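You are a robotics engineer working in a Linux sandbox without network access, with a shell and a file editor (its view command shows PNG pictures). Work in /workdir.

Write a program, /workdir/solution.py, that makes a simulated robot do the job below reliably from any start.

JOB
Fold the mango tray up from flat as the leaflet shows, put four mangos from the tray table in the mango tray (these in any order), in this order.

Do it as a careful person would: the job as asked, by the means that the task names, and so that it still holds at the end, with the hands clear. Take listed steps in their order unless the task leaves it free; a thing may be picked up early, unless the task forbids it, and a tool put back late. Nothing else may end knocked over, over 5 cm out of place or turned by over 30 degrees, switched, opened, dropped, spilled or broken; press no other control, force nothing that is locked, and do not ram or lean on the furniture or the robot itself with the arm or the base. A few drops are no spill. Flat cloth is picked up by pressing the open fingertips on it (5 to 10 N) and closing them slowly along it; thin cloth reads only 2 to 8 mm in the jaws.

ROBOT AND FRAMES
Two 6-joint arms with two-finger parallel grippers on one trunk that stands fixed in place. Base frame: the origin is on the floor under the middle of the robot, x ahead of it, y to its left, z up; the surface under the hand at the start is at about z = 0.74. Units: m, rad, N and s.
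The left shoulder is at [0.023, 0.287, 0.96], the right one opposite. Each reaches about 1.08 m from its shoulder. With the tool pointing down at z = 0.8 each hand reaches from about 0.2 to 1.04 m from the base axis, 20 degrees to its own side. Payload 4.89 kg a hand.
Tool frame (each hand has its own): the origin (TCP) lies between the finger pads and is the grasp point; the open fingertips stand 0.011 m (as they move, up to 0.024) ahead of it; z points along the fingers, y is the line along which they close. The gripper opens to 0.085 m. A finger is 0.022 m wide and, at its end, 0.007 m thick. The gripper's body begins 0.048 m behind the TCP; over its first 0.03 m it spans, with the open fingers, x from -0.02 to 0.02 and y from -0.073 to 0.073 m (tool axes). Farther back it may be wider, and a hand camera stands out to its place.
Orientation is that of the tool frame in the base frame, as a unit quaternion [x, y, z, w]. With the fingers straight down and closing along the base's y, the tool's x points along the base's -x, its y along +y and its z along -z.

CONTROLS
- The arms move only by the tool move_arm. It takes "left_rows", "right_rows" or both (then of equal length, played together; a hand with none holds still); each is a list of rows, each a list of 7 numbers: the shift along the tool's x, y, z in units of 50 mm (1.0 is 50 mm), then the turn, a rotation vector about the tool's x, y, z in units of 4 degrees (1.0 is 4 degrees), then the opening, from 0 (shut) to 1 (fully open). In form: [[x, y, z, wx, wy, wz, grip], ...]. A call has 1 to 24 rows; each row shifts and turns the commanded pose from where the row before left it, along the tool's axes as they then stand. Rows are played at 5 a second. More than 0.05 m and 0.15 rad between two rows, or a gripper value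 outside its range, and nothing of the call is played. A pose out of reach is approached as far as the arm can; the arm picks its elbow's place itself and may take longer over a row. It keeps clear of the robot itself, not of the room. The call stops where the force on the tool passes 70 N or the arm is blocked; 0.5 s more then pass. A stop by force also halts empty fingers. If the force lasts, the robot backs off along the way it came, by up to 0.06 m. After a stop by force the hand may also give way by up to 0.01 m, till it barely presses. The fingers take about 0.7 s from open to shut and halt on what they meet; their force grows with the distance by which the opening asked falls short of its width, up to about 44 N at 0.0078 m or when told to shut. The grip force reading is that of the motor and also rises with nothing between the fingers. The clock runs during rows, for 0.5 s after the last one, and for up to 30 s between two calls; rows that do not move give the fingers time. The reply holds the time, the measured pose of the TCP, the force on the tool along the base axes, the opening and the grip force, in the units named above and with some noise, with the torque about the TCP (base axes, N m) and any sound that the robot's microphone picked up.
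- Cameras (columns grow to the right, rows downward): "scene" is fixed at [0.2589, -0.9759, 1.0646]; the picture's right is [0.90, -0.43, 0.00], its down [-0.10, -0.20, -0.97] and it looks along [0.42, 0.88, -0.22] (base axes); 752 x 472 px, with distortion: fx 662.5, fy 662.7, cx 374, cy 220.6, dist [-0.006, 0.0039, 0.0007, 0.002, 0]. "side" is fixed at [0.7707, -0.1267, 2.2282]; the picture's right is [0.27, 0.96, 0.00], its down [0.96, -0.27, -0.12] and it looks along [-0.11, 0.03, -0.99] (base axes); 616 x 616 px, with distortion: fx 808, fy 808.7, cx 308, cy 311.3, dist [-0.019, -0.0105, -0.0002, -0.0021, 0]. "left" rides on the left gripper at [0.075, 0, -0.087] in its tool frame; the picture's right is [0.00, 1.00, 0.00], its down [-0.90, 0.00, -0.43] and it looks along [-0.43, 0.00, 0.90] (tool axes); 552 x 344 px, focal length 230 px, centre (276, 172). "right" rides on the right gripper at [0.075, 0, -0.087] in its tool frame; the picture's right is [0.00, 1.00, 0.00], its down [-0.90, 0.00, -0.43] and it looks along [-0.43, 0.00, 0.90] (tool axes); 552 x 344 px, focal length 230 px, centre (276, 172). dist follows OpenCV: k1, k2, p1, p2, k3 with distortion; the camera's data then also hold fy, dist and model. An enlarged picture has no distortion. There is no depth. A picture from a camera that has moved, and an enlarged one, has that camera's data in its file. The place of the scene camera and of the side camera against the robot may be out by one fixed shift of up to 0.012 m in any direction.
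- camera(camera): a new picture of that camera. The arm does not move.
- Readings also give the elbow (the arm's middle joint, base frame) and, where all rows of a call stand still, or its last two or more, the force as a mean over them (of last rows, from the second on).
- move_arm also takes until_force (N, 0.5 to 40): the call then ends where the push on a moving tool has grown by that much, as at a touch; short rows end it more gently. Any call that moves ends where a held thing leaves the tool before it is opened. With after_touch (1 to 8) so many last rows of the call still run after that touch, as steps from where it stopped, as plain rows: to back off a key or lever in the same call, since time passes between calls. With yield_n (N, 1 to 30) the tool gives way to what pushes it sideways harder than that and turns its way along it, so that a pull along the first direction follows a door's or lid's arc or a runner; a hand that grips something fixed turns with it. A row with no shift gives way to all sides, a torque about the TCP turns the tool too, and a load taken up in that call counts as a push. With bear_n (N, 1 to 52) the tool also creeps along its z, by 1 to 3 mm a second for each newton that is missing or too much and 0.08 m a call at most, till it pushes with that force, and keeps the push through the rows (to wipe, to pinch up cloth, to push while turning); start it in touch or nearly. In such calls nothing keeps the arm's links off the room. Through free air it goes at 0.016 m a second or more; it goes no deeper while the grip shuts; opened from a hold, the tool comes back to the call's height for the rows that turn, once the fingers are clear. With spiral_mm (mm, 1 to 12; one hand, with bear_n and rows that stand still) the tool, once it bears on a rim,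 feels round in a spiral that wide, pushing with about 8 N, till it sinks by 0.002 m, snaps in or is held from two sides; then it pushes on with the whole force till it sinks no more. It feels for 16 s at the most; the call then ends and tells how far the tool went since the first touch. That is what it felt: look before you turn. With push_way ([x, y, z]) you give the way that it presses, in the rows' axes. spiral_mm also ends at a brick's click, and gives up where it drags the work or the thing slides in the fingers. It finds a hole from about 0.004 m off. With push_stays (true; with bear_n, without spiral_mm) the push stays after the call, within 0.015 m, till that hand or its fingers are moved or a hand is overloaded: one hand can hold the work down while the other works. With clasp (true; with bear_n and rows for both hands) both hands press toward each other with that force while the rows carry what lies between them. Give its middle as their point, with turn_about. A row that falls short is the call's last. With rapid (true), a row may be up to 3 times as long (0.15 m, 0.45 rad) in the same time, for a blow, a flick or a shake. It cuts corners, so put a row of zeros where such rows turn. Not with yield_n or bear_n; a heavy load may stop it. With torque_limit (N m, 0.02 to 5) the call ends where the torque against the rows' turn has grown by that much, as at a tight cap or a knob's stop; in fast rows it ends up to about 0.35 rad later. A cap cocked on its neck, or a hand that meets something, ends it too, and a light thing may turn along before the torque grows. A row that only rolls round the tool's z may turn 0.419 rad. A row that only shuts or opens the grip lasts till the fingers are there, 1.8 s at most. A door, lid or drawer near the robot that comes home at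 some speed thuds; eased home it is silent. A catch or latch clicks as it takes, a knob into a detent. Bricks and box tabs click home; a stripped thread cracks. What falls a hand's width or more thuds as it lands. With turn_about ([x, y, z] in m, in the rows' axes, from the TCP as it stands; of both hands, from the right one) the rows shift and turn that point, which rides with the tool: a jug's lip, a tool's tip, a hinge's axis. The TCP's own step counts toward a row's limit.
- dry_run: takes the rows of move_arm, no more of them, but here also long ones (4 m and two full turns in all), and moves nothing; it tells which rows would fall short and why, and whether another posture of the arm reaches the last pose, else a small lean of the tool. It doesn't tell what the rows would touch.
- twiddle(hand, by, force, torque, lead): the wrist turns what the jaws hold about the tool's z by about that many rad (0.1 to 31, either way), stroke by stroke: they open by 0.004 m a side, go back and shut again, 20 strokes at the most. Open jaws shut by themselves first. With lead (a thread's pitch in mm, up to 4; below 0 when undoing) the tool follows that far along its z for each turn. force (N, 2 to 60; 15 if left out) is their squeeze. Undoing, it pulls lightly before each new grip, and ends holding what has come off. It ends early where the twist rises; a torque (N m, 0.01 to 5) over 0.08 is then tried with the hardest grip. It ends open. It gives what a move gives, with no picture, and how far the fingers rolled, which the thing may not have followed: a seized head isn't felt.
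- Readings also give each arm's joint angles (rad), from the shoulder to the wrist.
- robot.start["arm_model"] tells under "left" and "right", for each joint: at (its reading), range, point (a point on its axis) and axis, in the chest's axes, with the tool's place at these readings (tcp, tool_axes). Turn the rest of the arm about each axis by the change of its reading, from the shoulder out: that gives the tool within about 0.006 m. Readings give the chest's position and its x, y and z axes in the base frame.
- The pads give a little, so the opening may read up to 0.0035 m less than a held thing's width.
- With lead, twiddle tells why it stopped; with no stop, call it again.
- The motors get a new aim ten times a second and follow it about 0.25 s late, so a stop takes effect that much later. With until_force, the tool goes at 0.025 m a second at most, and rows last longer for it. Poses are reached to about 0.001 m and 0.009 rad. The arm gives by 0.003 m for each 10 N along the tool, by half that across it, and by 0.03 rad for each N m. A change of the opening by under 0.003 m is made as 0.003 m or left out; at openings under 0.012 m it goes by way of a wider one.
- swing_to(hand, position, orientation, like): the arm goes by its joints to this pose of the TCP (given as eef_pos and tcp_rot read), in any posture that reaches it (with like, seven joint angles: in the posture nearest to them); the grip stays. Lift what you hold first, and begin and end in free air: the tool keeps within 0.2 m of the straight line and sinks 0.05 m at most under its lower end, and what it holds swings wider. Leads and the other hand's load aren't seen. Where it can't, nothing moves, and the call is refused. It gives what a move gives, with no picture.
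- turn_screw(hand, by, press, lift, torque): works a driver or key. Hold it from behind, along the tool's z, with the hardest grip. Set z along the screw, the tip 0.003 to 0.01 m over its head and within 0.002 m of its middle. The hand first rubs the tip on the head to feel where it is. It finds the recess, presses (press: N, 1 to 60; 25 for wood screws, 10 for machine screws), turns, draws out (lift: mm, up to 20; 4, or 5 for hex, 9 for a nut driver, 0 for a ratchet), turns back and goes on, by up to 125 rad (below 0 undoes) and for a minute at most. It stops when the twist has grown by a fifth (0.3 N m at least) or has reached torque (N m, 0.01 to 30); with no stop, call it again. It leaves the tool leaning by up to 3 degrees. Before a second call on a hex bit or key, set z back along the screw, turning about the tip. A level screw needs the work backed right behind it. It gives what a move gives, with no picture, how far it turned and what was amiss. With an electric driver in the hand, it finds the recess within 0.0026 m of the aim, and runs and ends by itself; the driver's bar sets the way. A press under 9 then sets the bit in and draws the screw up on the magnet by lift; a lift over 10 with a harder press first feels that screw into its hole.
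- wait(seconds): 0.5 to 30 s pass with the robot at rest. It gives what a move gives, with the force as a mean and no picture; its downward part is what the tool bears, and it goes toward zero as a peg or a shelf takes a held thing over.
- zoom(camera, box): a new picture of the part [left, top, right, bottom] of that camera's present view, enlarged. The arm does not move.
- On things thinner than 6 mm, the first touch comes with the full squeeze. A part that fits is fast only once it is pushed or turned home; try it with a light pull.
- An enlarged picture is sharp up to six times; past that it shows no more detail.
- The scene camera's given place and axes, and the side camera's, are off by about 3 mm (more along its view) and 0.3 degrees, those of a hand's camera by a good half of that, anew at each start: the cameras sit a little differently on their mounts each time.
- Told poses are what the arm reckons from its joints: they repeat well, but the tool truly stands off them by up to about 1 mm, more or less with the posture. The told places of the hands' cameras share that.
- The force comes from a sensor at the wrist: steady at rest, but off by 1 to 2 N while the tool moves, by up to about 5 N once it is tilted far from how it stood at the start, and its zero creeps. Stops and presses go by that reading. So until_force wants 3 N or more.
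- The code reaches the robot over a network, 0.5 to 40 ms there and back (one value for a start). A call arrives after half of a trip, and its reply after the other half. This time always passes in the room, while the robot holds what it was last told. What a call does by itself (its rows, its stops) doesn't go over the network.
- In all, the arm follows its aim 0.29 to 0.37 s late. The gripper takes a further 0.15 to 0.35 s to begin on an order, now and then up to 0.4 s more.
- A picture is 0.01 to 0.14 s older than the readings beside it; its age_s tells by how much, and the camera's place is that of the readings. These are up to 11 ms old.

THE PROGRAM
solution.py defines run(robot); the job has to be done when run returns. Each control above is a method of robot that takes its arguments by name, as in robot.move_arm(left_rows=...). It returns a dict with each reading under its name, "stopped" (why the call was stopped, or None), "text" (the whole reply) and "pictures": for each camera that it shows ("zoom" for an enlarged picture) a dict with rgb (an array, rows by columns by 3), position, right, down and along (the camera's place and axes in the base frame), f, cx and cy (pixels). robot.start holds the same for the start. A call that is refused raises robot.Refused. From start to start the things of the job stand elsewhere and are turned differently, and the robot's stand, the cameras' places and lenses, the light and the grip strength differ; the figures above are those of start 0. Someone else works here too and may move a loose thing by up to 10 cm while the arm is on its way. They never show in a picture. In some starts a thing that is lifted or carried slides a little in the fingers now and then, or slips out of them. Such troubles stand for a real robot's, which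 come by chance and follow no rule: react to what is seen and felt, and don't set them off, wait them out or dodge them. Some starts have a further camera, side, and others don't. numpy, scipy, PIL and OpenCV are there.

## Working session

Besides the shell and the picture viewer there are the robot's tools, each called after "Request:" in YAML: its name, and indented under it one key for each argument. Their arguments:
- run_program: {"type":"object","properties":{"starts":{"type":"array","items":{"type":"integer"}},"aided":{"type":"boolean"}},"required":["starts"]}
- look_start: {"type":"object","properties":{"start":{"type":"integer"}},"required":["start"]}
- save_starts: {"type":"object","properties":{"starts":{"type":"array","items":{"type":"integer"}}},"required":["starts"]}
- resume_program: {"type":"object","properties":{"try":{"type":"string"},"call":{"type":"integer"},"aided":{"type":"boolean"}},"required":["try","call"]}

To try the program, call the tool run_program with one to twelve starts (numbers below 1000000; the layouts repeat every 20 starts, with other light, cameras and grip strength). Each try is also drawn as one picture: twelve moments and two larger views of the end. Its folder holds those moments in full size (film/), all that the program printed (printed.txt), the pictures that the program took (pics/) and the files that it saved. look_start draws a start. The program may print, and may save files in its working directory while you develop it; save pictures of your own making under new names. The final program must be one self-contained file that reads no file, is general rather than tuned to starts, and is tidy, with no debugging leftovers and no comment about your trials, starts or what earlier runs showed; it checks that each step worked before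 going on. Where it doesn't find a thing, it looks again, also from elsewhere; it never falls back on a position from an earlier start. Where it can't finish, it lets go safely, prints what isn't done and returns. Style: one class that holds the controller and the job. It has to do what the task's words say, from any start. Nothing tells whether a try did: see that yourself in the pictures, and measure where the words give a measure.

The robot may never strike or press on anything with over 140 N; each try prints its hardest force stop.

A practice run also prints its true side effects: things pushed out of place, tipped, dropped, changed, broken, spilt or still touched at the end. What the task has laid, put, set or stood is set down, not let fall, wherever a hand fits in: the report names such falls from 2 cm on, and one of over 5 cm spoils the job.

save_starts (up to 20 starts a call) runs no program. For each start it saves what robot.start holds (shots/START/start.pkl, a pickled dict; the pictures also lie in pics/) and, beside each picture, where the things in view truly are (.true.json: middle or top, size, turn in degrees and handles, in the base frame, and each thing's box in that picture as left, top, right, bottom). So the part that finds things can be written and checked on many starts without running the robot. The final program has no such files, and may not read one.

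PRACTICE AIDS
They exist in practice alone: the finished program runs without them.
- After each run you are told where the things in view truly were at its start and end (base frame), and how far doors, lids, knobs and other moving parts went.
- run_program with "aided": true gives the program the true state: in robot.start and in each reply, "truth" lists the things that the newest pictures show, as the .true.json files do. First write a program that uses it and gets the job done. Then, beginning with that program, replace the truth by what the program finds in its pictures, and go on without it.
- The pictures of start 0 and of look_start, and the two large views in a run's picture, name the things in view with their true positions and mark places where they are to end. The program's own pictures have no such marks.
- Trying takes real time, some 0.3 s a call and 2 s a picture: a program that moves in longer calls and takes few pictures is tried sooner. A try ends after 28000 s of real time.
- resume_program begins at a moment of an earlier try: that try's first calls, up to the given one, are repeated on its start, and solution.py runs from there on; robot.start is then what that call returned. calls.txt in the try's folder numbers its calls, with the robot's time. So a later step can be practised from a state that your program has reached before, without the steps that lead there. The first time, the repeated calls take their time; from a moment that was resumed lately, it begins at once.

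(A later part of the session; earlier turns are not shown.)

Request:
run_program:
  starts: [0,5,13,18]
  aided: true

```text
start 0: the program ran to its end; ended at 224 s after 146 calls; force stops 1, the hardest at 73 N; side effects: none; picture: runs/029_start0/film.png
truly, at the start (base frame, m): mango tray middle [0.588, -0.069, 0.741], turned -82.0 degrees; mango middle [0.523, -0.443, 0.765], turned -27.0 degrees; mango tray inside top [0.592, -0.069, 0.743], turned -82.0 degrees; mango middle [0.756, -0.453, 0.765], turned -27.0 degrees; mango middle [0.686, 0.275, 0.765], turned 43.0 degrees; mango middle [0.528, 0.361, 0.765], turned -14.0 degrees; mango tray left outer wall middle [0.563, 0.112, 0.741], turned to 0.0 degrees (shut 90.0, open 0.0); mango tray left wall top middle [0.557, 0.149, 0.741], turned to 0.0 degrees (shut 90.0, open 0.0); mango tray left back ear middle [0.672, 0.124, 0.741], turned to 0.0 degrees (shut 90.0, open 0.0); mango tray left inner wall middle [0.552, 0.186, 0.741], turned to 0.0 degrees (shut 90.0, open 0.0); mango tray right inner wall middle [0.625, -0.325, 0.741], turned to 0.0 degrees (shut 90.0, open 0.0); mango tray right wall top middle [0.619, -0.288, 0.741], turned to 0.0 degrees (shut 90.0, open 0.0); mango tray right outer wall middle [0.614, -0.251, 0.741], turned to 0.0 degrees (shut 90.0, open 0.0); mango tray left front ear middle [0.454, 0.093, 0.741], turned to 0.0 degrees (shut 90.0, open 0.0); mango tray right back ear middle [0.722, -0.232, 0.741], turned to 0.0 degrees (shut 90.0, open 0.0); mango tray right front ear middle [0.505, -0.263, 0.741], turned to 0.0 degrees (shut 90.0, open 0.0)
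truly, at the end (base frame, m): mango tray middle [0.592, -0.074, 0.741], turned -81.0 degrees; mango middle [0.523, -0.443, 0.765], turned -27.0 degrees; mango tray inside top [0.596, -0.074, 0.743], turned -81.0 degrees; mango middle [0.756, -0.453, 0.765], turned -27.0 degrees; mango middle [0.686, 0.275, 0.765], turned 43.0 degrees; mango middle [0.528, 0.361, 0.765], turned -14.0 degrees; mango tray left inner wall middle [0.565, 0.103, 0.831], turned to 45.9 degrees (shut 90.0, open 0.0); mango tray left wall top middle [0.562, 0.118, 0.798], turned to 21.7 degrees (shut 90.0, open 0.0); mango tray right front ear middle [0.566, -0.227, 0.781], turned to 86.2 degrees (shut 90.0, open 0.0); mango tray left front ear middle [0.521, 0.066, 0.781], turned to 83.0 degrees (shut 90.0, open 0.0); mango tray left back ear middle [0.616, 0.08, 0.779], turned to 84.0 degrees (shut 90.0, open 0.0); mango tray left outer wall middle [0.566, 0.095, 0.768], turned to 49.8 degrees (shut 90.0, open 0.0); mango tray right back ear middle [0.66, -0.213, 0.779], turned to 85.2 degrees (shut 90.0, open 0.0); mango tray right outer wall middle [0.619, -0.255, 0.742], turned to 0.1 degrees (shut 90.0, open 0.0); mango tray right wall top middle [0.625, -0.293, 0.742], turned to 0.1 degrees (shut 90.0, open 0.0); mango tray right inner wall middle [0.631, -0.329, 0.742], turned to 0.1 degrees (shut 90.0, open 0.0)
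truly, parts that move: mango tray left outer wall turns from 90 (shut) to 0 (open) degrees: 0 at the start, 0 to 91.9 on the way, 49.8 at the end; mango tray left wall top turns from 90 (shut) to 0 (open) degrees: 0 at the start, -0.3 to 30.1 on the way, 21.7 at the end; mango tray left back ear turns from 90 (shut) to 0 (open) degrees: 0 at the start, -78.3 to 103.6 on the way, 84 at the end; mango tray left inner wall turns from 90 (shut) to 0 (open) degrees: 0 at the start, 0 to 78.5 on the way, 45.9 at the end; mango tray right inner wall turns from 90 (shut) to 0 (open) degrees: 0 at the start, 0 to 0.1 on the way, 0.1 at the end; mango tray right wall top turns from 90 (shut) to 0 (open) degrees: 0 at the start, 0 to 0.2 on the way, 0.1 at the end; mango tray right outer wall turns from 90 (shut) to 0 (open) degrees: 0 at the start, 0 to 0.2 on the way, 0.1 at the end; mango tray left front ear turns from 90 (shut) to 0 (open) degrees: 0 at the start, -74.4 to 99.8 on the way, 83 at the end
Folding the left end wall: stopped in row 15 (left hand): the force on the tool passed its limit at 73 N (the readings are from after the stop); the commanded pose is now the measured one.
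Folding the left end wall: the tray is not where it was.
Folding the left end wall: the tray is not where it was.
Folding the left end wall: the tray is not where it was.
Folding the left end wall: the tray is not where it was.
Giving up, the tray is not folded and the mangos are not packed: the left end wall could not be folded.
t=224 real 589

start 5: the program ran to its end; ended at 234 s after 134 calls; force stops 0; side effects: none; picture: runs/029_start5/film.png
truly, at the start (base frame, m): mango tray middle [0.706, 0.069, 0.741], turned -64.0 degrees; mango middle [0.78, -0.311, 0.765], turned 25.0 degrees; mango tray inside top [0.709, 0.071, 0.743], turned -64.0 degrees; mango middle [0.573, -0.32, 0.765], turned -14.0 degrees; mango middle [0.559, 0.42, 0.765], turned -28.0 degrees; mango middle [0.772, 0.482, 0.765], turned -15.0 degrees; mango tray left wall top middle [0.61, 0.268, 0.741], turned to 0.0 degrees (shut 90.0, open 0.0); mango tray left back ear middle [0.726, 0.279, 0.741], turned to 0.0 degrees (shut 90.0, open 0.0); mango tray left outer wall middle [0.626, 0.234, 0.741], turned to 0.0 degrees (shut 90.0, open 0.0); mango tray left inner wall middle [0.594, 0.302, 0.741], turned to 0.0 degrees (shut 90.0, open 0.0); mango tray left front ear middle [0.529, 0.184, 0.741], turned to 0.0 degrees (shut 90.0, open 0.0); mango tray right front ear middle [0.685, -0.14, 0.741], turned to 0.0 degrees (shut 90.0, open 0.0); mango tray back wall middle [0.806, 0.118, 0.741], turned to 0.0 degrees (shut 90.0, open 0.0); mango tray front wall middle [0.606, 0.021, 0.741], turned to 0.0 degrees (shut 90.0, open 0.0); leaflet middle [0.994, 0.157, 0.873], turned -83.0 degrees; mango tray right outer wall middle [0.785, -0.095, 0.741],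 turned to 0.0 degrees (shut 90.0, open 0.0)
truly, at the end (base frame, m): mango tray middle [0.707, 0.069, 0.742], turned -64.0 degrees; mango middle [0.78, -0.311, 0.765], turned 25.0 degrees; mango tray inside top [0.711, 0.071, 0.743], turned -64.0 degrees; mango middle [0.573, -0.32, 0.765], turned -14.0 degrees; mango middle [0.559, 0.42, 0.765], turned -28.0 degrees; mango middle [0.772, 0.482, 0.765], turned -15.0 degrees; mango tray left back ear middle [0.723, 0.269, 0.772], turned to -36.4 degrees (shut 90.0, open 0.0); mango tray left outer wall middle [0.627, 0.234, 0.742], turned to 0.0 degrees (shut 90.0, open 0.0); mango tray left wall top middle [0.611, 0.268, 0.742], turned to -0.0 degrees (shut 90.0, open 0.0); mango tray left front ear middle [0.541, 0.18, 0.772], turned to -37.4 degrees (shut 90.0, open 0.0); mango tray left inner wall middle [0.595, 0.301, 0.742], turned to -0.0 degrees (shut 90.0, open 0.0); mango tray back wall middle [0.78, 0.104, 0.776], turned to 83.1 degrees (shut 90.0, open 0.0); mango tray right front ear middle [0.728, -0.079, 0.779], turned to 94.5 degrees (shut 90.0, open 0.0); mango tray front wall middle [0.635, 0.034, 0.776], turned to 83.3 degrees (shut 90.0, open 0.0); mango tray right outer wall middle [0.787, -0.096, 0.742], turned to 0.0 degrees (shut 90.0, open 0.0); mango tray right wall top middle [0.803, -0.13, 0.742], turned to -0.0 degrees (shut 90.0, open 0.0)
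truly, parts that move: mango tray left wall top turns from 90 (shut) to 0 (open) degrees: 0 at the start, 0 to 0 on the way, -0 at the end; mango tray left back ear turns from 90 (shut) to 0 (open) degrees: 0 at the start, -78.3 to 0 on the way, -36.4 at the end; mango tray left outer wall turns from 90 (shut) to 0 (open) degrees: 0 at the start, 0 to 0 on the way, 0 at the end; mango tray left inner wall turns from 90 (shut) to 0 (open) degrees: 0 at the start, 0 to 0 on the way, -0 at the end; mango tray left front ear turns from 90 (shut) to 0 (open) degrees: 0 at the start, -78.8 to 0 on the way, -37.4 at the end; mango tray right front ear turns from 90 (shut) to 0 (open) degrees: 0 at the start, -78.8 to 94.5 on the way, 94.5 at the end; mango tray back wall turns from 90 (shut) to 0 (open) degrees: 0 at the start, 0 to 161.6 on the way, 83.1 at the end; mango tray front wall turns from 90 (shut) to 0 (open) degrees: 0 at the start, 0 to 161.9 on the way, 83.3 at the end
Giving up, the tray is not folded and the mangos are not packed: the right ears could not be folded.
t=234 real 543

start 13: the program ran to its end; ended at 331 s after 140 calls; force stops 0; side effects: none; picture: runs/029_start13/film.png
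truly, at the start (base frame, m): mango tray middle [0.572, -0.054, 0.741], turned -116.0 degrees; mango middle [0.54, -0.45, 0.765], turned 22.0 degrees; mango tray inside top [0.576, -0.056, 0.743], turned -116.0 degrees; mango middle [0.548, 0.259, 0.765], turned -4.0 degrees; mango middle [0.724, -0.425, 0.765], turned -5.0 degrees; mango middle [0.748, 0.352, 0.765], turned 3.0 degrees; mango tray left inner wall middle [0.686, 0.178, 0.741], turned to 0.0 degrees (shut 90.0, open 0.0); mango tray left wall top middle [0.669, 0.145, 0.741], turned to 0.0 degrees (shut 90.0, open 0.0); mango tray left outer wall middle [0.653, 0.11, 0.741], turned to 0.0 degrees (shut 90.0, open 0.0); mango tray left front ear middle [0.553, 0.156, 0.741], turned to 0.0 degrees (shut 90.0, open 0.0); mango tray left back ear middle [0.75, 0.06, 0.741], turned to 0.0 degrees (shut 90.0, open 0.0); mango tray right back ear middle [0.592, -0.264, 0.741], turned to 0.0 degrees (shut 90.0, open 0.0); mango tray right wall top middle [0.476, -0.253, 0.741], turned to 0.0 degrees (shut 90.0, open 0.0); mango tray right outer wall middle [0.492, -0.218, 0.741], turned to 0.0 degrees (shut 90.0, open 0.0); mango tray right inner wall middle [0.459, -0.286, 0.741], turned to 0.0 degrees (shut 90.0, open 0.0); mango tray front wall middle [0.473, -0.005, 0.741], turned to 0.0 degrees (shut 90.0, open 0.0)
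truly, at the end (base frame, m): mango tray middle [0.565, -0.052, 0.741], turned -117.0 degrees; mango middle [0.54, -0.45, 0.765], turned 22.0 degrees; mango tray inside top [0.569, -0.053, 0.743], turned -117.0 degrees; mango middle [0.548, 0.259, 0.765], turned -4.0 degrees; mango middle [0.724, -0.425, 0.765], turned -5.0 degrees; mango middle [0.748, 0.352, 0.765], turned 3.0 degrees; mango tray left inner wall middle [0.639, 0.092, 0.821], turned to 37.0 degrees (shut 90.0, open 0.0); mango tray left wall top middle [0.652, 0.118, 0.798], turned to 57.9 degrees (shut 90.0, open 0.0); mango tray left front ear middle [0.593, 0.101, 0.777], turned to 84.1 degrees (shut 90.0, open 0.0); mango tray left back ear middle [0.673, 0.06, 0.778], turned to 84.2 degrees (shut 90.0, open 0.0); mango tray left outer wall middle [0.643, 0.1, 0.768], turned to 50.8 degrees (shut 90.0, open 0.0); mango tray back wall middle [0.637, -0.088, 0.776], turned to 84.2 degrees (shut 90.0, open 0.0); mango tray front wall middle [0.495, -0.016, 0.776], turned to 85.6 degrees (shut 90.0, open 0.0); mango tray right back ear middle [0.539, -0.204, 0.778], turned to 85.4 degrees (shut 90.0, open 0.0); mango tray right front ear middle [0.459, -0.163, 0.777], turned to 85.9 degrees (shut 90.0, open 0.0); mango tray right outer wall middle [0.482, -0.215, 0.742], turned to 0.3 degrees (shut 90.0, open 0.0)
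truly, parts that move: mango tray left inner wall turns from 90 (shut) to 0 (open) degrees: 0 at the start, 0 to 65.4 on the way, 37 at the end; mango tray left wall top turns from 90 (shut) to 0 (open) degrees: 0 at the start, -0.4 to 97.5 on the way, 57.9 at the end; mango tray left outer wall turns from 90 (shut) to 0 (open) degrees: 0 at the start, 0 to 91.2 on the way, 50.8 at the end; mango tray left front ear turns from 90 (shut) to 0 (open) degrees: 0 at the start, -78.9 to 98.1 on the way, 84.1 at the end; mango tray left back ear turns from 90 (shut) to 0 (open) degrees: 0 at the start, -78.2 to 97.1 on the way, 84.2 at the end; mango tray right back ear turns from 90 (shut) to 0 (open) degrees: 0 at the start, -78.2 to 86.1 on the way, 85.4 at the end; mango tray right wall top turns from 90 (shut) to 0 (open) degrees: 0 at the start, 0 to 0.2 on the way, 0.1 at the end; mango tray right outer wall turns from 90 (shut) to 0 (open) degrees: 0 at the start, 0 to 0.4 on the way, 0.3 at the end
Folding the left end wall: the tabs did not click home.
Giving up, the tray is not folded and the mangos are not packed: stopped in row 3 (left hand): the held thing left the tool; the commanded pose is now the measured one.
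t=331 real 804

start 18: the program ran to its end; ended at 83 s after 64 calls; force stops 0; side effects: tray mango broken; picture: runs/029_start18/film.png
truly, at the start (base frame, m): mango tray middle [0.691, -0.128, 0.741], turned -95.0 degrees; mango middle [0.775, -0.417, 0.765], turned -10.0 degrees; mango tray inside top [0.695, -0.128, 0.743], turned -95.0 degrees; mango middle [0.792, 0.225, 0.765], turned -31.0 degrees; mango middle [0.589, 0.375, 0.765], turned -39.0 degrees; mango middle [0.566, -0.382, 0.765], turned 27.0 degrees; mango tray right inner wall middle [0.668, -0.385, 0.741], turned to 0.0 degrees (shut 90.0, open 0.0); mango tray right wall top middle [0.671, -0.348, 0.741], turned to 0.0 degrees (shut 90.0, open 0.0); mango tray right outer wall middle [0.675, -0.31, 0.741], turned to 0.0 degrees (shut 90.0, open 0.0); mango tray right front ear middle [0.566, -0.297, 0.741], turned to 0.0 degrees (shut 90.0, open 0.0); mango tray right back ear middle [0.784, -0.316, 0.741], turned to 0.0 degrees (shut 90.0, open 0.0); mango tray left front ear middle [0.598, 0.061, 0.741], turned to 0.0 degrees (shut 90.0, open 0.0); mango tray left inner wall middle [0.714, 0.13, 0.741], turned to 0.0 degrees (shut 90.0, open 0.0); mango tray left wall top middle [0.71, 0.092, 0.741], turned to 0.0 degrees (shut 90.0, open 0.0); mango tray left outer wall middle [0.707, 0.055, 0.741], turned to 0.0 degrees (shut 90.0, open 0.0); mango tray front wall middle [0.58, -0.118, 0.741], turned to 0.0 degrees (shut 90.0, open 0.0)
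truly, at the end (base frame, m): mango tray middle [0.691, -0.128, 0.741], turned -95.0 degrees; mango middle [0.552, -0.494, 0.765], turned 27.0 degrees; mango tray inside top [0.695, -0.128, 0.743], turned -95.0 degrees; mango middle [0.827, -0.423, 0.765], turned -11.0 degrees; mango middle [0.589, 0.375, 0.765], turned -39.0 degrees; mango middle [0.792, 0.225, 0.765], turned -31.0 degrees; mango tray right wall top middle [0.671, -0.348, 0.741], turned to 0.0 degrees (shut 90.0, open 0.0); mango tray right outer wall middle [0.675, -0.31, 0.741], turned to 0.0 degrees (shut 90.0, open 0.0); mango tray right inner wall middle [0.668, -0.385, 0.741], turned to 0.0 degrees (shut 90.0, open 0.0); mango tray left front ear middle [0.598, 0.061, 0.741], turned to 0.0 degrees (shut 90.0, open 0.0); mango tray left outer wall middle [0.707, 0.055, 0.741], turned to 0.0 degrees (shut 90.0, open 0.0); mango tray left wall top middle [0.71, 0.092, 0.741], turned to 0.0 degrees (shut 90.0, open 0.0); mango tray left inner wall middle [0.714, 0.13, 0.741], turned to 0.0 degrees (shut 90.0, open 0.0); mango tray right front ear middle [0.566, -0.297, 0.741], turned to 0.0 degrees (shut 90.0, open 0.0); mango tray right back ear middle [0.784, -0.316, 0.741], turned to 0.0 degrees (shut 90.0, open 0.0); mango tray left back ear middle [0.816, 0.042, 0.741], turned to 0.0 degrees (shut 90.0, open 0.0)
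truly, parts that move: mango tray right inner wall turns from 90 (shut) to 0 (open) degrees: 0 at the start, 0 to 0 on the way, 0 at the end; mango tray right wall top turns from 90 (shut) to 0 (open) degrees: 0 at the start, 0 to 0 on the way, 0 at the end; mango tray right outer wall turns from 90 (shut) to 0 (open) degrees: 0 at the start, 0 to 0 on the way, 0 at the end; mango tray right front ear turns from 90 (shut) to 0 (open) degrees: 0 at the start, 0 to 0 on the way, 0 at the end; mango tray right back ear turns from 90 (shut) to 0 (open) degrees: 0 at the start, 0 to 0 on the way, 0 at the end; mango tray left front ear turns from 90 (shut) to 0 (open) degrees: 0 at the start, 0 to 0 on the way, 0 at the end; mango tray left inner wall turns from 90 (shut) to 0 (open) degrees: 0 at the start, 0 to 0 on the way, 0 at the end; mango tray left wall top turns from 90 (shut) to 0 (open) degrees: 0 at the start, 0 to 0 on the way, 0 at the end
Folding the back wall: the left hand fell short of its aim.
Folding the back wall: the left hand fell short of its aim.
Folding the back wall: the left hand fell short of its aim.
Folding the back wall: the left hand fell short of its aim.
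Folding the back wall: the left hand fell short of its aim.
Giving up, the tray is not folded and the mangos are not packed: the back wall could not be folded.
t=83 real 156
```

```bash
cd /workdir; cat dev/job.py
```

```text
"""Fold the flat mango tray up and lay four mangos in it.

Tray axes: the origin is on the table under the middle of the floor, x runs across the
tray away from the robot, y along it to the left, z up. "side" (+1 back, -1 front) names
a long wall and "end" (+1 left, -1 right) an end wall. Lengths are in m, angles in degrees.
"""
import cv2
import numpy as np
from scipy.optimize import minimize
from scipy.spatial.transform import Rotation

X, Y, Z = np.eye(3)
HAND = {1: "left", -1: "right"}

# The blank, measured between its creases.
CARD = 0.003
WALL_X, WALL_HEIGHT = 0.0765, 0.0685
EAR_Y = 0.1448
EAR_OUTLINE = ((0.003, 0), (0.0667, 0), (0.063, 0.048), (0.0505, 0.072), (0.004, 0.072))
END_Y, FLAP_TIP = 0.1474, 0.2905
END_PANELS = ((0.0696, 0.077, 0.077), (0.0065, 0.074, 0.0735), (0.067, 0.0735, 0.0705))
END_MIDDLE, INSIDE_Y = 0.1442, 0.139

# The mangos.
MANGOS = 4
MANGO_RADIUS, MANGO_CORE, MANGO_Z = 0.03, 0.028, 0.026
NET_AREA = 0.005

# The hands.
FULL_GAP = 0.085
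FINGER_HALF = 0.011
TIP_AHEAD = ((0, 0.021, 0.043, 0.064, 0.075, 0.085), (0.0236, 0.0239, 0.022, 0.0179, 0.0148, 0.0109))
STIFFNESS = 2800.0
HOVER, CARRY = 0.095, 0.125
FORK_GAP = 0.028
TRIES = 5

# Fingertip paths at an end wall as (y, z, lean). The flap is raised and let sink back. Then one
# finger pushes it up again close to its creases, so that both of them bend, and the jaws
# go down astride it.
RAISE_PATH = ((0.288, 0.011, 5), (0.27, 0.035, 15), (0.248, 0.056, 25), (0.228, 0.078, 28))
TOPPLE_PATH = ((0.208, 0.09, 30), (0.17, 0.099, 30), (0.135, 0.096, 30))
RETREAT_PATH = ((0.18, 0.105, 30), (0.225, 0.094, 32), (0.268, 0.07, 35))
CREASE_PATH = ((0.262, 0.051, 35), (0.232, 0.052, 35), (0.22, 0.06, 33), (0.2026, 0.071, 30),
               (0.181, 0.0777, 30), (0.162, 0.08, 30), (0.148, 0.08, 30))
ROLL_PATH = ((0.139, 0.068, 30), (0.1374, 0.0574, 28), (0.1365, 0.0488, 22), (0.1357, 0.04, 12), (0.135, 0.032, 0))
PALM_TILT = 24


class MangoTrayJob:
    """A step that goes wrong raises RuntimeError; the hands then withdraw, look and try again."""

    def __init__(self, robot):
        self.robot = robot
        self.readings = robot.start
        self.aim = {hand: (*self.measured(hand), 1.0) for hand in HAND.values()}
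        self.zero = {}
        self.clicks = {1: 0, -1: 0}
        self.end_in_work = 1
        self.holder = None
        self.origin, self.yaw = np.array([0.6, 0.0, 0.74]), 0.0
        self.table_felt = False
        self.shape = {("wall", side): 0 for side in HAND}
        self.shape.update({("ear", side, end): 0 for side in HAND for end in HAND})
        self.shape.update({("end", end): (0, 0, 0) for end in HAND})
        self.views = []

    # ------------------------------------------------------------------ frames and poses

    @staticmethod
    def turn(axis, degrees):
        return Rotation.from_rotvec(axis * np.radians(degrees)).as_matrix()

    @staticmethod
    def polar(radius, degrees):
        return radius * np.cos(np.radians(degrees)), radius * np.sin(np.radians(degrees))

    @property
    def axes(self):
        return self.turn(Z, self.yaw)

    def in_tray(self, points):
        return (points - self.origin) @ self.axes

    def pose(self, x, y, z, lean=0.0, gap=0.0, roll=0.0, tilt=0.0):
        """Tool pose with the fingertips' middle at a tray point.

        At roll 0 the jaws close along y and the camera is on the robot's side; lean tips
        the gripper's body toward +y, tilt toward +x.
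        """
        tool = self.axes @ self.turn(X, -lean) @ self.turn(Y, tilt) @ self.turn(Z, roll) @ np.diag([-1.0, 1.0, -1.0])
        tips = self.origin + self.axes @ np.array([x, y, z])
        return tips - tool[:, 2] * np.interp(gap, *TIP_AHEAD), tool, gap / FULL_GAP

    def measured(self, hand):
        return (np.array(self.readings[f"{hand}_eef_pos"]),
                Rotation.from_quat(self.readings[f"{hand}_tcp_rot"]).as_matrix())

    def gap(self, hand):
        return self.readings[f"{hand}_finger_gap"]

    def tips(self, hand):
        position, tool = self.measured(hand)
        return self.in_tray(position + tool[:, 2] * np.interp(self.gap(hand), *TIP_AHEAD))

    def force(self, hand):
        """Force on the tool in tray axes, counted from the last tare."""
        return (np.array(self.readings[f"{hand}_contact_force"]) - self.zero.get(hand, 0.0)) @ self.axes

    def tare(self, *hands):
        for hand in hands:
            self.zero[hand] = np.array(self.readings[f"{hand}_contact_force"])

    def shifted(self, hand, shift=(0, 0, 0), gap=None):
        position, tool, grip = self.aim[hand]
        return position + self.axes @ np.asarray(shift, float), tool, grip if gap is None else gap / FULL_GAP

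    # ------------------------------------------------------------------ motion

    def listen(self, reply):
        for line in reply.get("text", "").splitlines():
            if line.startswith("heard"):
                self.clicks[self.end_in_work] += line.count("click")
        return reply

    def resync(self):
        self.aim = {hand: (*self.measured(hand), aim[2]) for hand, aim in self.aim.items()}

    def rows(self, hand, path, step):
        rows = []
        for target, goal_tool, grip in path:
            position, tool, _ = self.aim[hand]
            shift, twist = target - position, Rotation.from_matrix(tool.T @ goal_tool).as_rotvec()
            count = max(1, int(np.ceil(max(np.linalg.norm(shift) / step, np.linalg.norm(twist) / 0.145))))
            for _ in range(count):
                row = (*(tool.T @ shift / count / 0.05), *(np.degrees(twist / count) / 4), np.clip(grip, 0, 1))
                rows.append([float(value) for value in row])
                tool = tool @ Rotation.from_rotvec(twist / count).as_matrix()
            self.aim[hand] = (target, goal_tool, grip)
        return rows

    def attempt(self, paths, step=0.048, guard=None, rest=0):
        """Run the hands through their poses. Returns why the robot stopped early, or None."""
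        rows = {hand: self.rows(hand, path, step) for hand, path in paths.items()}
        count = max(map(len, rows.values())) + rest
        for own in rows.values():
            own += [[0.0] * 6 + own[-1][6:]] * (count - len(own))
        options = {"until_force": guard} if guard else {}
        for first in range(0, count, 24):
            batch = {f"{hand}_rows": own[first:first + 24] for hand, own in rows.items()}
            try:
                self.readings = self.listen(self.robot.move_arm(**batch, **options))
                stopped = self.readings["stopped"]
            except self.robot.Refused as refusal:
                stopped = str(refusal)
            if stopped:
                self.resync()
                return stopped
        return None

    def move(self, paths, **options):
        stopped = self.attempt(paths, **options)
        if stopped:
            raise RuntimeError(stopped)

    def travel(self, paths):
        """Move through free air, come to rest and make sure that the hands got there."""
        self.move(paths, rest=1)
        for hand in paths:
            position, tool = self.measured(hand)
            miss = np.linalg.norm(position - self.aim[hand][0])
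            self.aim[hand] = (position, tool, self.aim[hand][2])
            if miss > 0.015:
                raise RuntimeError(f"the {hand} hand fell short of its aim")

    def grip(self, hand, gap):
        return self.attempt({hand: [self.shifted(hand, gap=gap)]}, rest=2)

    def press(self, wanted, rounds=5, tolerance=2.0):
        """Shift the aims till the tools bear the wanted forces; None leaves an axis alone."""
        for _ in range(rounds):
            paths = {}
            for hand, goal in wanted.items():
                missing = np.nan_to_num(np.array(goal, float) - self.force(hand))
                if np.linalg.norm(missing) > tolerance:
                    paths[hand] = [self.shifted(hand, -0.85 * missing / STIFFNESS)]
            if not paths:
                return
            self.move(paths, step=0.004)

    def withdraw(self):
        """Let go of the card and lift the hands straight up, last the one that pins the floor."""
        for hand in sorted(HAND.values(), key=lambda hand: hand == self.holder):
            if 0.002 < self.gap(hand) < 0.02:
                self.grip(hand, FORK_GAP)
            self.lift(hand, 0.15)
        self.holder = None

    def lift(self, hand, height):
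        position, tool = self.measured(hand)
        rise = height - self.tips(hand)[2]
        if rise > 0.01:
            self.attempt({hand: [(position + Z * part, tool, self.aim[hand][2]) for part in (0.003, rise)]})

    # ------------------------------------------------------------------ pictures

    def view(self, picture):
        """Sort a picture's pixels. "card" runs from +1 on green card to -1 on bare table."""
        rgb = cv2.GaussianBlur(picture["rgb"].astype(np.float32) / 255, (0, 0), 0.8)
        hue, colour, light = cv2.split(cv2.cvtColor(rgb, cv2.COLOR_RGB2HSV))
        greenness = (rgb[..., 1] - rgb[..., 0]) / (rgb[..., 1] + rgb[..., 0] + 0.01)
        brown = (hue > 15) & (hue < 47) & (colour > 0.26) & (light > 0.2)
        wood_hue, wood_colour, wood_light, wood_green = (
            [np.median(plane[brown]) for plane in (hue, colour, light, greenness)]
            if brown.sum() > 500 else (33, 0.4, 0.6, -0.1))
        yellow = (hue > wood_hue + 13) & (hue < 85) & (colour > 0.42) & (light > 0.15)
        net = cv2.morphologyEx(yellow.astype(np.uint8), cv2.MORPH_CLOSE, np.ones((7, 7)))
        net = cv2.morphologyEx(net, cv2.MORPH_OPEN, np.ones((5, 5)))
        card = np.clip((greenness - wood_green - 0.13) / 0.09, -1, 1)
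        green = (card > 0) & (hue < 175) & (colour > 0.2) & (light > 0.08)
        wood = (card <= 0) & (hue > 12) & (hue < 100) & (colour > 0.66 * wood_colour) & (light > 0.33 * wood_light)
        card = (card * ((green | wood) & (net == 0))).astype(np.float32)
        view = {"eye": np.array(picture["position"]), "net": net, "card": card,
                "axes": np.array([picture["right"], picture["down"], picture["along"]]),
                "f": picture["f"], "centre": np.array([picture["cx"], picture["cy"]]) - 0.5}
        for finger in self.fingers():
            if np.all((finger - view["eye"]) @ view["axes"][2] > 0.02):
                cv2.fillConvexPoly(card, cv2.convexHull(np.rint(self.project(view, finger)).astype(np.int32)), 0)
        return view

    def fingers(self):
        """The corners of a box round each finger pad."""
        for hand in HAND.values():
            position, tool = self.measured(hand)
            half, ahead = self.gap(hand) / 2, np.interp(self.gap(hand), *TIP_AHEAD)
            for side in HAND:
                yield position + np.array([(x, side * y, z) for x in (-0.013, 0.013) for y in (half - 0.002, half + 0.01)
                                           for z in (ahead + 0.002, ahead - 0.045)]) @ tool.T

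    def look(self, *hands):
        self.views = [self.view(self.listen(self.robot.camera(camera=hand))["pictures"][hand])
                      for hand in hands or HAND.values()]

    @staticmethod
    def project(view, points):
        local = (points - view["eye"]) @ view["axes"].T
        return view["centre"] + view["f"] * local[..., :2] / np.maximum(local[..., 2:], 0.01)

    def card_at(self, view, points):
        column, row = np.moveaxis(np.rint(self.project(view, points)).astype(int) + 1, -1, 0)
        padded = np.pad(view["card"], 1)
        return padded[np.clip(row, 0, padded.shape[0] - 1), np.clip(column, 0, padded.shape[1] - 1)]

    # ------------------------------------------------------------------ finding the tray

    def panels(self, shape):
        """Outlines of the tray's panels in tray axes, for given crease angles."""
        middle = Z * CARD / 2
        outlines = [[middle + X * x * WALL_X + Y * y * END_Y for x, y in ((1, 1), (1, -1), (-1, -1), (-1, 1))]]
        for side in HAND:
            cos, sin = self.polar(1, shape["wall", side])
            foot, up, inward = middle + X * side * WALL_X, X * side * cos + Z * sin, Z * cos - X * side * sin
            outlines.append([foot + up * h * WALL_HEIGHT + Y * y * EAR_Y
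                             for h, y in ((0, 1), (1, 1), (1, -1), (0, -1))])
            for end in HAND:
                cos, sin = self.polar(1, shape["ear", side, end])
                outlines.append([foot + Y * end * (EAR_Y + r * cos) + inward * r * sin + up * h
                                 for h, r in EAR_OUTLINE])
        for end in HAND:
            near = middle + Y * end * END_Y
            for (length, wide, narrow), angle in zip(END_PANELS, np.cumsum(shape["end", end])):
                out, up = self.polar(length, angle)
                far = near + Y * end * out + Z * up
                outlines.append([near - X * wide, near + X * wide, far + X * narrow, far - X * narrow])
                near = far
        return [np.array(outline) for outline in outlines]

    def faces(self, view, shape):
        """The panels' faces that are turned toward a camera."""
        eye, faces = self.in_tray(view["eye"]), []
        for outline in self.panels(shape):
            normal = np.cross(outline[1] - outline[0], outline[2] - outline[1])
            normal *= np.sign(normal @ (eye - outline[0])) / np.linalg.norm(normal)
            faces.append(outline + normal * CARD / 2)
        return faces

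    def silhouette(self, view, faces, origin, yaw):
        """The share of each pixel that the tray covers."""
        height, width = view["card"].shape
        mask, axes = np.zeros((2 * height, 2 * width), np.uint8), self.turn(Z, yaw)
        for face in faces:
            corners = 2 * self.project(view, origin + face @ axes.T) + 0.5
            cv2.fillConvexPoly(mask, np.rint(16 * corners).astype(np.int32), 255, shift=4)
        return cv2.resize(mask, (width, height), interpolation=cv2.INTER_AREA).astype(np.float32) / 255

    def agreement(self, faces, origin, yaw):
        """Green covered less table covered, if the tray stood there."""
        return sum(float(np.vdot(self.silhouette(view, own, origin, yaw), view["card"]))
                   for view, own in zip(self.views, faces))

    def fit_tray(self):
        """Refine the tray's place. Returns whether it then matches the pictures."""
        faces = [self.faces(view, self.shape) for view in self.views]
        for reach in (0.012, 0.003):
            axes = self.axes

            def place(change):
                return self.origin + axes[:, :2] @ change[:2], self.yaw + 250 * change[2]

            simplex = np.vstack([np.zeros(3), reach * np.eye(3)])
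            best = minimize(lambda change: -self.agreement(faces, *place(change)), np.zeros(3), method="Nelder-Mead",
                            options={"initial_simplex": simplex, "xatol": 3e-4, "fatol": np.inf, "maxfev": 120})
            self.origin, self.yaw = place(best.x)
< truncated lines 315-535 >
... the wall."""
        spans = sorted(tuple(mango["span"]) for mango in packed)
        bounds = [-INSIDE_Y, *np.ravel(spans), INSIDE_Y]
        gaps = list(zip(bounds[::2], bounds[1::2]))
        for near in (end, -end):
            low, high = gaps[-1 if near > 0 else 0]
            if high - low > 0.08:
                return near * (INSIDE_Y - 0.046), -near * 20.0
        low, high = max(gaps, key=lambda gap: gap[1] - gap[0])
        if high - low > 0.115:
            return (high - 0.038 if end > 0 else low + 0.038), -end * 10.0
        return (low + high) / 2, 0.0

    def find_loose_mango(self):
        x, y = self.origin[:2]
        for place in (None, (x - 0.2, y, 0.35), (x + 0.1, y, 0.42), (x - 0.04, y, 0.5)):
            if place:
                self.overview(*place)
            loose = [mango for mango in self.mangos() if not self.is_packed(mango)]
            if loose:
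                return loose
        raise RuntimeError("no further mango is to be seen")

    def pack_one(self, packed):
        filled = sum(np.sign(mango["at"][1]) for mango in packed)
        mango = min(self.find_loose_mango(),
                    key=lambda mango: np.linalg.norm(mango["at"]) + filled * np.sign(mango["at"][1]))
        end = 1 if mango["at"] @ self.polar(1, 90 - self.yaw) > 0 else -1
        y, lean = self.next_slot(packed, end)
        tool = np.diag([-1.0, 1.0, -1.0])
        self.travel({HAND[-end]: [(self.origin + np.array([-0.06, -end * 0.33, 0.32]), tool, 0.0)]})
        hand, _ = self.pick(mango)
        for _ in range(3):
            self.carry(hand, (0.0, y), lean=lean)
            origin, yaw = self.origin, self.yaw
            self.look()
            if not (self.fit_tray() or self.search_tray(0.15, 48)):
                self.origin, self.yaw = origin, yaw
                raise RuntimeError("the tray is not where it was")
            if np.linalg.norm(self.origin - origin) < 0.01:
                break
        self.set_down(hand, (0.0, y), CARD, lean)

    def put_back(self):
        """Set down on the table whatever mango is still held."""
        for end, hand in HAND.items():
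            if self.gap(hand) > 0.04 and self.holds(hand):
                self.move({hand: [self.shifted(hand, Z * (CARRY - self.tips(hand)[2]))]})
                self.carry(hand, (0.0, end * 0.26))
                self.look(hand)
                spot = self.free_spot({"at": np.array([0.0, end * 0.26]), "heading": 0.0})
                self.carry(hand, spot)
                self.set_down(hand, spot, 0.0)

    def pack(self):
        for _ in range(MANGOS + 2 * TRIES):
            packed = [mango for mango in self.mangos() if self.is_packed(mango)]
            if len(packed) >= MANGOS:
                return
            try:
                self.pack_one(packed)
            except RuntimeError as trouble:
                print(f"Packing a mango: {trouble}.")
                self.put_back()
            self.withdraw()
            self.survey()
        raise RuntimeError("not all four mangos are in the tray")

    # ------------------------------------------------------------------ folding

    def hold_floor(self, holder, spot, lean, force, worker, above, edge=False):
        """Bring both hands over the tray and pin its floor with one of them.

        The other waits at the tray point "above" (x, y, roll), or with edge stands there on the table.
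        """
        x, y, roll = above
        self.travel({holder: [self.pose(*spot, HOVER, lean)], worker: [self.pose(x, y, HOVER, roll=roll)]})
        self.confirm_tray()
        if any(mango["seen"] > 0.75 and self.clearance(mango["at"], mango["heading"]) < -0.004
               for mango in self.mangos()):
            raise RuntimeError("a mango lies in the way")
        if not self.table_felt:
            self.feel_table(worker, x, y)
        paths = {holder: [self.pose(*spot, CARD + 0.006, lean)]}
        if edge:
            paths[worker] = [self.pose(x, y, 0.003, roll=roll)]
        self.move(paths, guard=8, rest=1)
        self.holder = holder
        self.tare(holder, worker)
        paths = {holder: [self.shifted(holder, -Z * (0.006 + 0.7 * force[2] / STIFFNESS))]}
        wanted = {holder: force}
        if edge:
            paths[worker], wanted[worker] = [self.shifted(worker, -Z * 0.004)], (None, None, 2.5)
        self.move(paths, step=0.004)
        self.press(wanted, rounds=3)
        if self.force(holder)[2] < 0.6 * force[2]:
            raise RuntimeError("the floor is not held")

    def feel_table(self, hand, x, y):
        self.move({hand: [self.pose(x, y, 0.025)]}, guard=8)
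        if not self.attempt({hand: [self.pose(x, y, -0.02)]}, step=0.003, guard=3):
            raise RuntimeError("the table was not felt")
        height = self.tips(hand)[2]
        if abs(height) > 0.002:
            self.origin = self.origin + Z * height
        self.table_felt = True
        if abs(height) > 0.002:
            raise RuntimeError("the table's height had to be corrected")

    def lift_edge(self, hand, outward, edge, length, push, angle):
        """Push a fingertip against a panel's edge and carry the edge up on an arc about its crease."""
        start = self.tips(hand) @ outward
        self.move({hand: [self.shifted(hand, outward * (edge + FINGER_HALF - 0.003 - start))]}, step=0.003)
        goal = np.where(outward != 0, outward * push, np.nan)
        goal[2] = 2.5
        self.press({hand: goal})
        offset = self.tips(hand) @ outward - FINGER_HALF - edge
        if offset < -0.008 or self.force(hand) @ outward < 0.6 * push:
            raise RuntimeError("the finger missed the card's edge")
        self.origin = self.origin + self.axes @ outward * offset
        radius = length - (self.measured(hand)[0] - self.aim[hand][0]) @ self.axes @ outward
        arc = [self.polar(radius, part) for part in np.arange(4, angle + 1, 4)]
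        release = [self.polar(length + extra, angle) for extra in (0.006, 0.025)]
        arc, release = ([self.shifted(hand, outward * (out - radius) + Z * up) for out, up in points]
                        for points in (arc, release))
        self.move({hand: arc + release})

    def raise_wall(self, side, stage):
        """Lift a long wall, then fold it nearly flat onto the floor so that it springs back upright."""
        worker, holder = HAND[1], HAND[-1]
        edge = WALL_X + WALL_HEIGHT
        self.hold_floor(holder, (-side * 0.035, -0.025), -30, (-side * 8, None, 38),
                        worker, (side * (edge + 0.019), -0.015, 0), edge=stage == 0)
        if stage == 0:
            self.lift_edge(worker, X * side, edge, WALL_HEIGHT, 22, 76)

        def pusher(angle):
            out, up = self.polar(0.057, angle)
            return self.pose(side * (WALL_X + FINGER_HALF + out), 0.06, CARD / 2 + up)

        behind = [self.pose(side * x, 0.06, z) for x, z in ((0.158, 0.07), (0.158, 0.014), (0.138, 0.026), (0.11, 0.05))]
        self.move({worker: behind[:2]})
        self.move({worker: behind[2:] + [pusher(angle) for angle in range(80, 171, 10)]}, step=0.012)
        for angle in range(174, 187, 4):
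            x, _, z = self.tips(worker)
            if np.degrees(np.arctan2(z - CARD, side * x - FINGER_HALF - WALL_X)) > 161.5 \
                    or np.linalg.norm(self.force(worker)) > 36:
                break
            self.move({worker: [pusher(angle)]})
        if np.linalg.norm(self.force(worker)) < 4:
            raise RuntimeError("the wall was not under the finger")
        self.move({worker: [pusher(angle) for angle in range(160, 69, -15)] + [self.pose(side * 0.125, 0.06, 0.06)]})

    def fold_ears(self, end, _stage):
        """Sweep both ears of an end round to the long walls, so that they spring back square."""
        worker, holder = HAND[end], HAND[-end]

        def finger(side, angle, z=0.033):
            (out, inward), (back, aside) = self.polar(0.05, angle), self.polar(0.0125, angle - 90)
            return self.pose(side * (WALL_X - inward - aside), end * (EAR_Y + out + back), z)

        self.hold_floor(holder, (0.0, -end * 0.045), -end * 10, (None, None, 25), worker, (0.0, end * 0.2, 0))
        for side in (-1, 1):
            self.move({worker: [finger(side, -70, HOVER), finger(side, -70, 0.07), finger(side, -70)]})
            sweep = [*range(-55, 171, 15), 178, 178, *range(160, 59, -20)]
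            self.move({worker: [finger(side, angle) for angle in sweep] + [finger(side, 60, HOVER)]})
        if end == 1:
            self.square_walls(worker, end)

    def square_walls(self, hand, end):
        """Nudge the long walls upright, so that the ears' tops pass under the end walls."""
        for side in (1, -1):
            outside, beside, against = (self.pose(side * (x + FINGER_HALF), end * 0.09, z)
                                        for x, z in ((0.105, HOVER), (0.1, 0.055), (0.0745, 0.055)))
            self.move({hand: [outside, beside]})
            self.move({hand: [against, against, beside]}, step=0.007)
            self.move({hand: [outside]})

    def fold_end(self, end, stage):
        """Raise an end flap, roll its inner wall over the ears and press the tabs home."""
        worker, holder = HAND[end], HAND[-end]
        self.end_in_work = end

        def fork(path, gap=FORK_GAP):
            return [self.pose(0, end * y, z, end * lean, gap) for y, z, lean in path]

        self.hold_floor(holder, (0.0, -end * 0.045), -end * 10, (None, -end * 4, 36), worker,
                        (0.0, end * (FLAP_TIP + 0.018), -end * 90 if stage == 0 else 0), edge=stage == 0)
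        if stage == 0:
            self.lift_edge(worker, Y * end, FLAP_TIP, END_PANELS[2][0] + 0.002, 15, 64)
        if stage <= 1:
            self.move({worker: fork(((0.303, 0.085, 0), (0.303, 0.008, 0)), 0.0)})
            self.move({worker: fork(RAISE_PATH, 0.0) + fork(TOPPLE_PATH)}, step=0.012)
            self.move({worker: fork(RETREAT_PATH)})
        elif stage == 2:
            self.move({worker: fork(RETREAT_PATH[-1:])})
        if stage <= 2:
            self.move({worker: fork(CREASE_PATH)}, step=0.012)
            path = fork(ROLL_PATH)
        elif stage == 3:
            self.move({worker: fork(((0.22, 0.13, 45), (0.215, 0.07, 45)), 0.07)})
            self.move({worker: fork(((0.126, 0.078, 45),), 0.07) + fork(((0.139, 0.075, 40),))}, step=0.01)
            path = fork(ROLL_PATH)
        else:
            self.move({worker: fork(((0.14, HOVER, 0),), 0.04)})
            self.move({worker: fork(((0.14, 0.032, 0),), 0.04)}, guard=15)
            path = []
        self.lower_fork(worker, path + [self.pose(-0.025, end * y, z, gap=gap, tilt=PALM_TILT)
                                        for y, z, gap in ((0.135, 0.026, FORK_GAP), (0.133, 0.014, 0.032))])
        self.lift(holder, HOVER)
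        try:
            self.lock_end(worker, end)
        except RuntimeError:
            self.attempt({holder: [self.pose(0.0, -end * 0.045, CARD, -end * 10)]}, guard=8)
            raise

    def lower_fork(self, hand, path):
        """Run down a path with the card sliding through the jaws, which the robot may take for a loss."""
        for _ in range(TRIES):
            stopped = self.attempt({hand: path}, step=0.008)
            if not stopped:
                return
            if "left the tool" not in stopped:
                break
            height = self.measured(hand)[0][2]
            path = [pose for pose in path[:-1] if pose[0][2] < height] + path[-1:]
        raise RuntimeError(stopped)

    def lock_end(self, hand, end):
        """Pinch the end wall shut, which walks the tabs to their slots, and press its top with the palm."""
        loose = self.aim[hand] = (*self.measured(hand), self.aim[hand][2])
        for _ in range(2 * TRIES):
            self.grip(hand, 0.0)
            if self.gap(hand) > 0.0115:
                self.attempt({hand: [self.shifted(hand)]}, rest=2)
            if self.gap(hand) < 2.4 * CARD:
                raise RuntimeError("the end wall is not between the jaws")
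            if self.gap(hand) > 0.0115:
                self.attempt({hand: [loose]}, rest=2)
                continue
            self.bear_down(hand, 20)
            self.grip(hand, 0.013)
            self.bear_down(hand, 20)
            if self.clicks[end] >= 2:
                self.origin = self.origin + self.axes @ Y * (self.tips(hand)[1] - end * END_MIDDLE)
                self.attempt({hand: [loose]}, rest=2)
                return
        raise RuntimeError("the tabs did not click home")

    def bear_down(self, hand, force):
        for _ in range(8):
            if self.force(hand)[2] > force:
                return
            self.attempt({hand: [self.shifted(hand, -Z * 0.0035)]})

    def achieve(self, name, step, which, stages):
        """Repeat a folding step till it runs through and the pictures show the last of its stages."""
        stage = 0
        for _ in range(TRIES):
            try:
                self.make_room()
                step(which, stage)
                self.shape.update(stages[-1])
                trouble = None
            except RuntimeError as error:
                trouble = error
                print(f"Folding the {name}: {trouble}.")
                self.put_back()
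            self.withdraw()
            stage = self.survey(stages)
            if not trouble and stage == len(stages) - 1:
                return
        raise RuntimeError(f"the {name} could not be folded")

    def fold(self):
        for side, name in ((1, "back wall"), (-1, "front wall")):
            self.achieve(name, self.raise_wall, side,
                         [{("wall", side): wall, ("ear", side, 1): ear, ("ear", side, -1): ear}
                          for wall, ear in ((0, 0), (20, 0), (36, 0), (52, 0), (68, 0), (85, -38))])
        for end, wall in ((-1, 83), (1, 87)):
            self.achieve(f"{HAND[end]} ears", self.fold_ears, end,
                         [{("ear", 1, end): back, ("ear", -1, end): front, ("wall", 1): wall, ("wall", -1): wall}
                          for back, front in ((-38, -38), (-38, 86), (86, -38), (0, 86), (86, 0), (86, 86))])
        for end in HAND:
            self.achieve(f"{HAND[end]} end wall", self.fold_end, end,
                         [{("end", end): angles}
                          for angles in ((0, 0, 0), (0, 0, 28), (40, 2, 28), (48, 35, 55), (90, 90, 90))])

    def run(self):
        undone = "the tray is not folded and the mangos are not packed"
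        try:
            self.views = [self.view(self.robot.start["pictures"][hand]) for hand in HAND.values()]
            self.search_tray(0.3, 48)
            self.survey()
            self.fold()
            undone = "the mangos are not all packed"
            self.pack()
            print("The tray is folded and holds four mangos.")
        except RuntimeError as trouble:
            print(f"Giving up, {undone}: {trouble}.")
        self.withdraw()


def run(robot):
    MangoTrayJob(robot).run()
```

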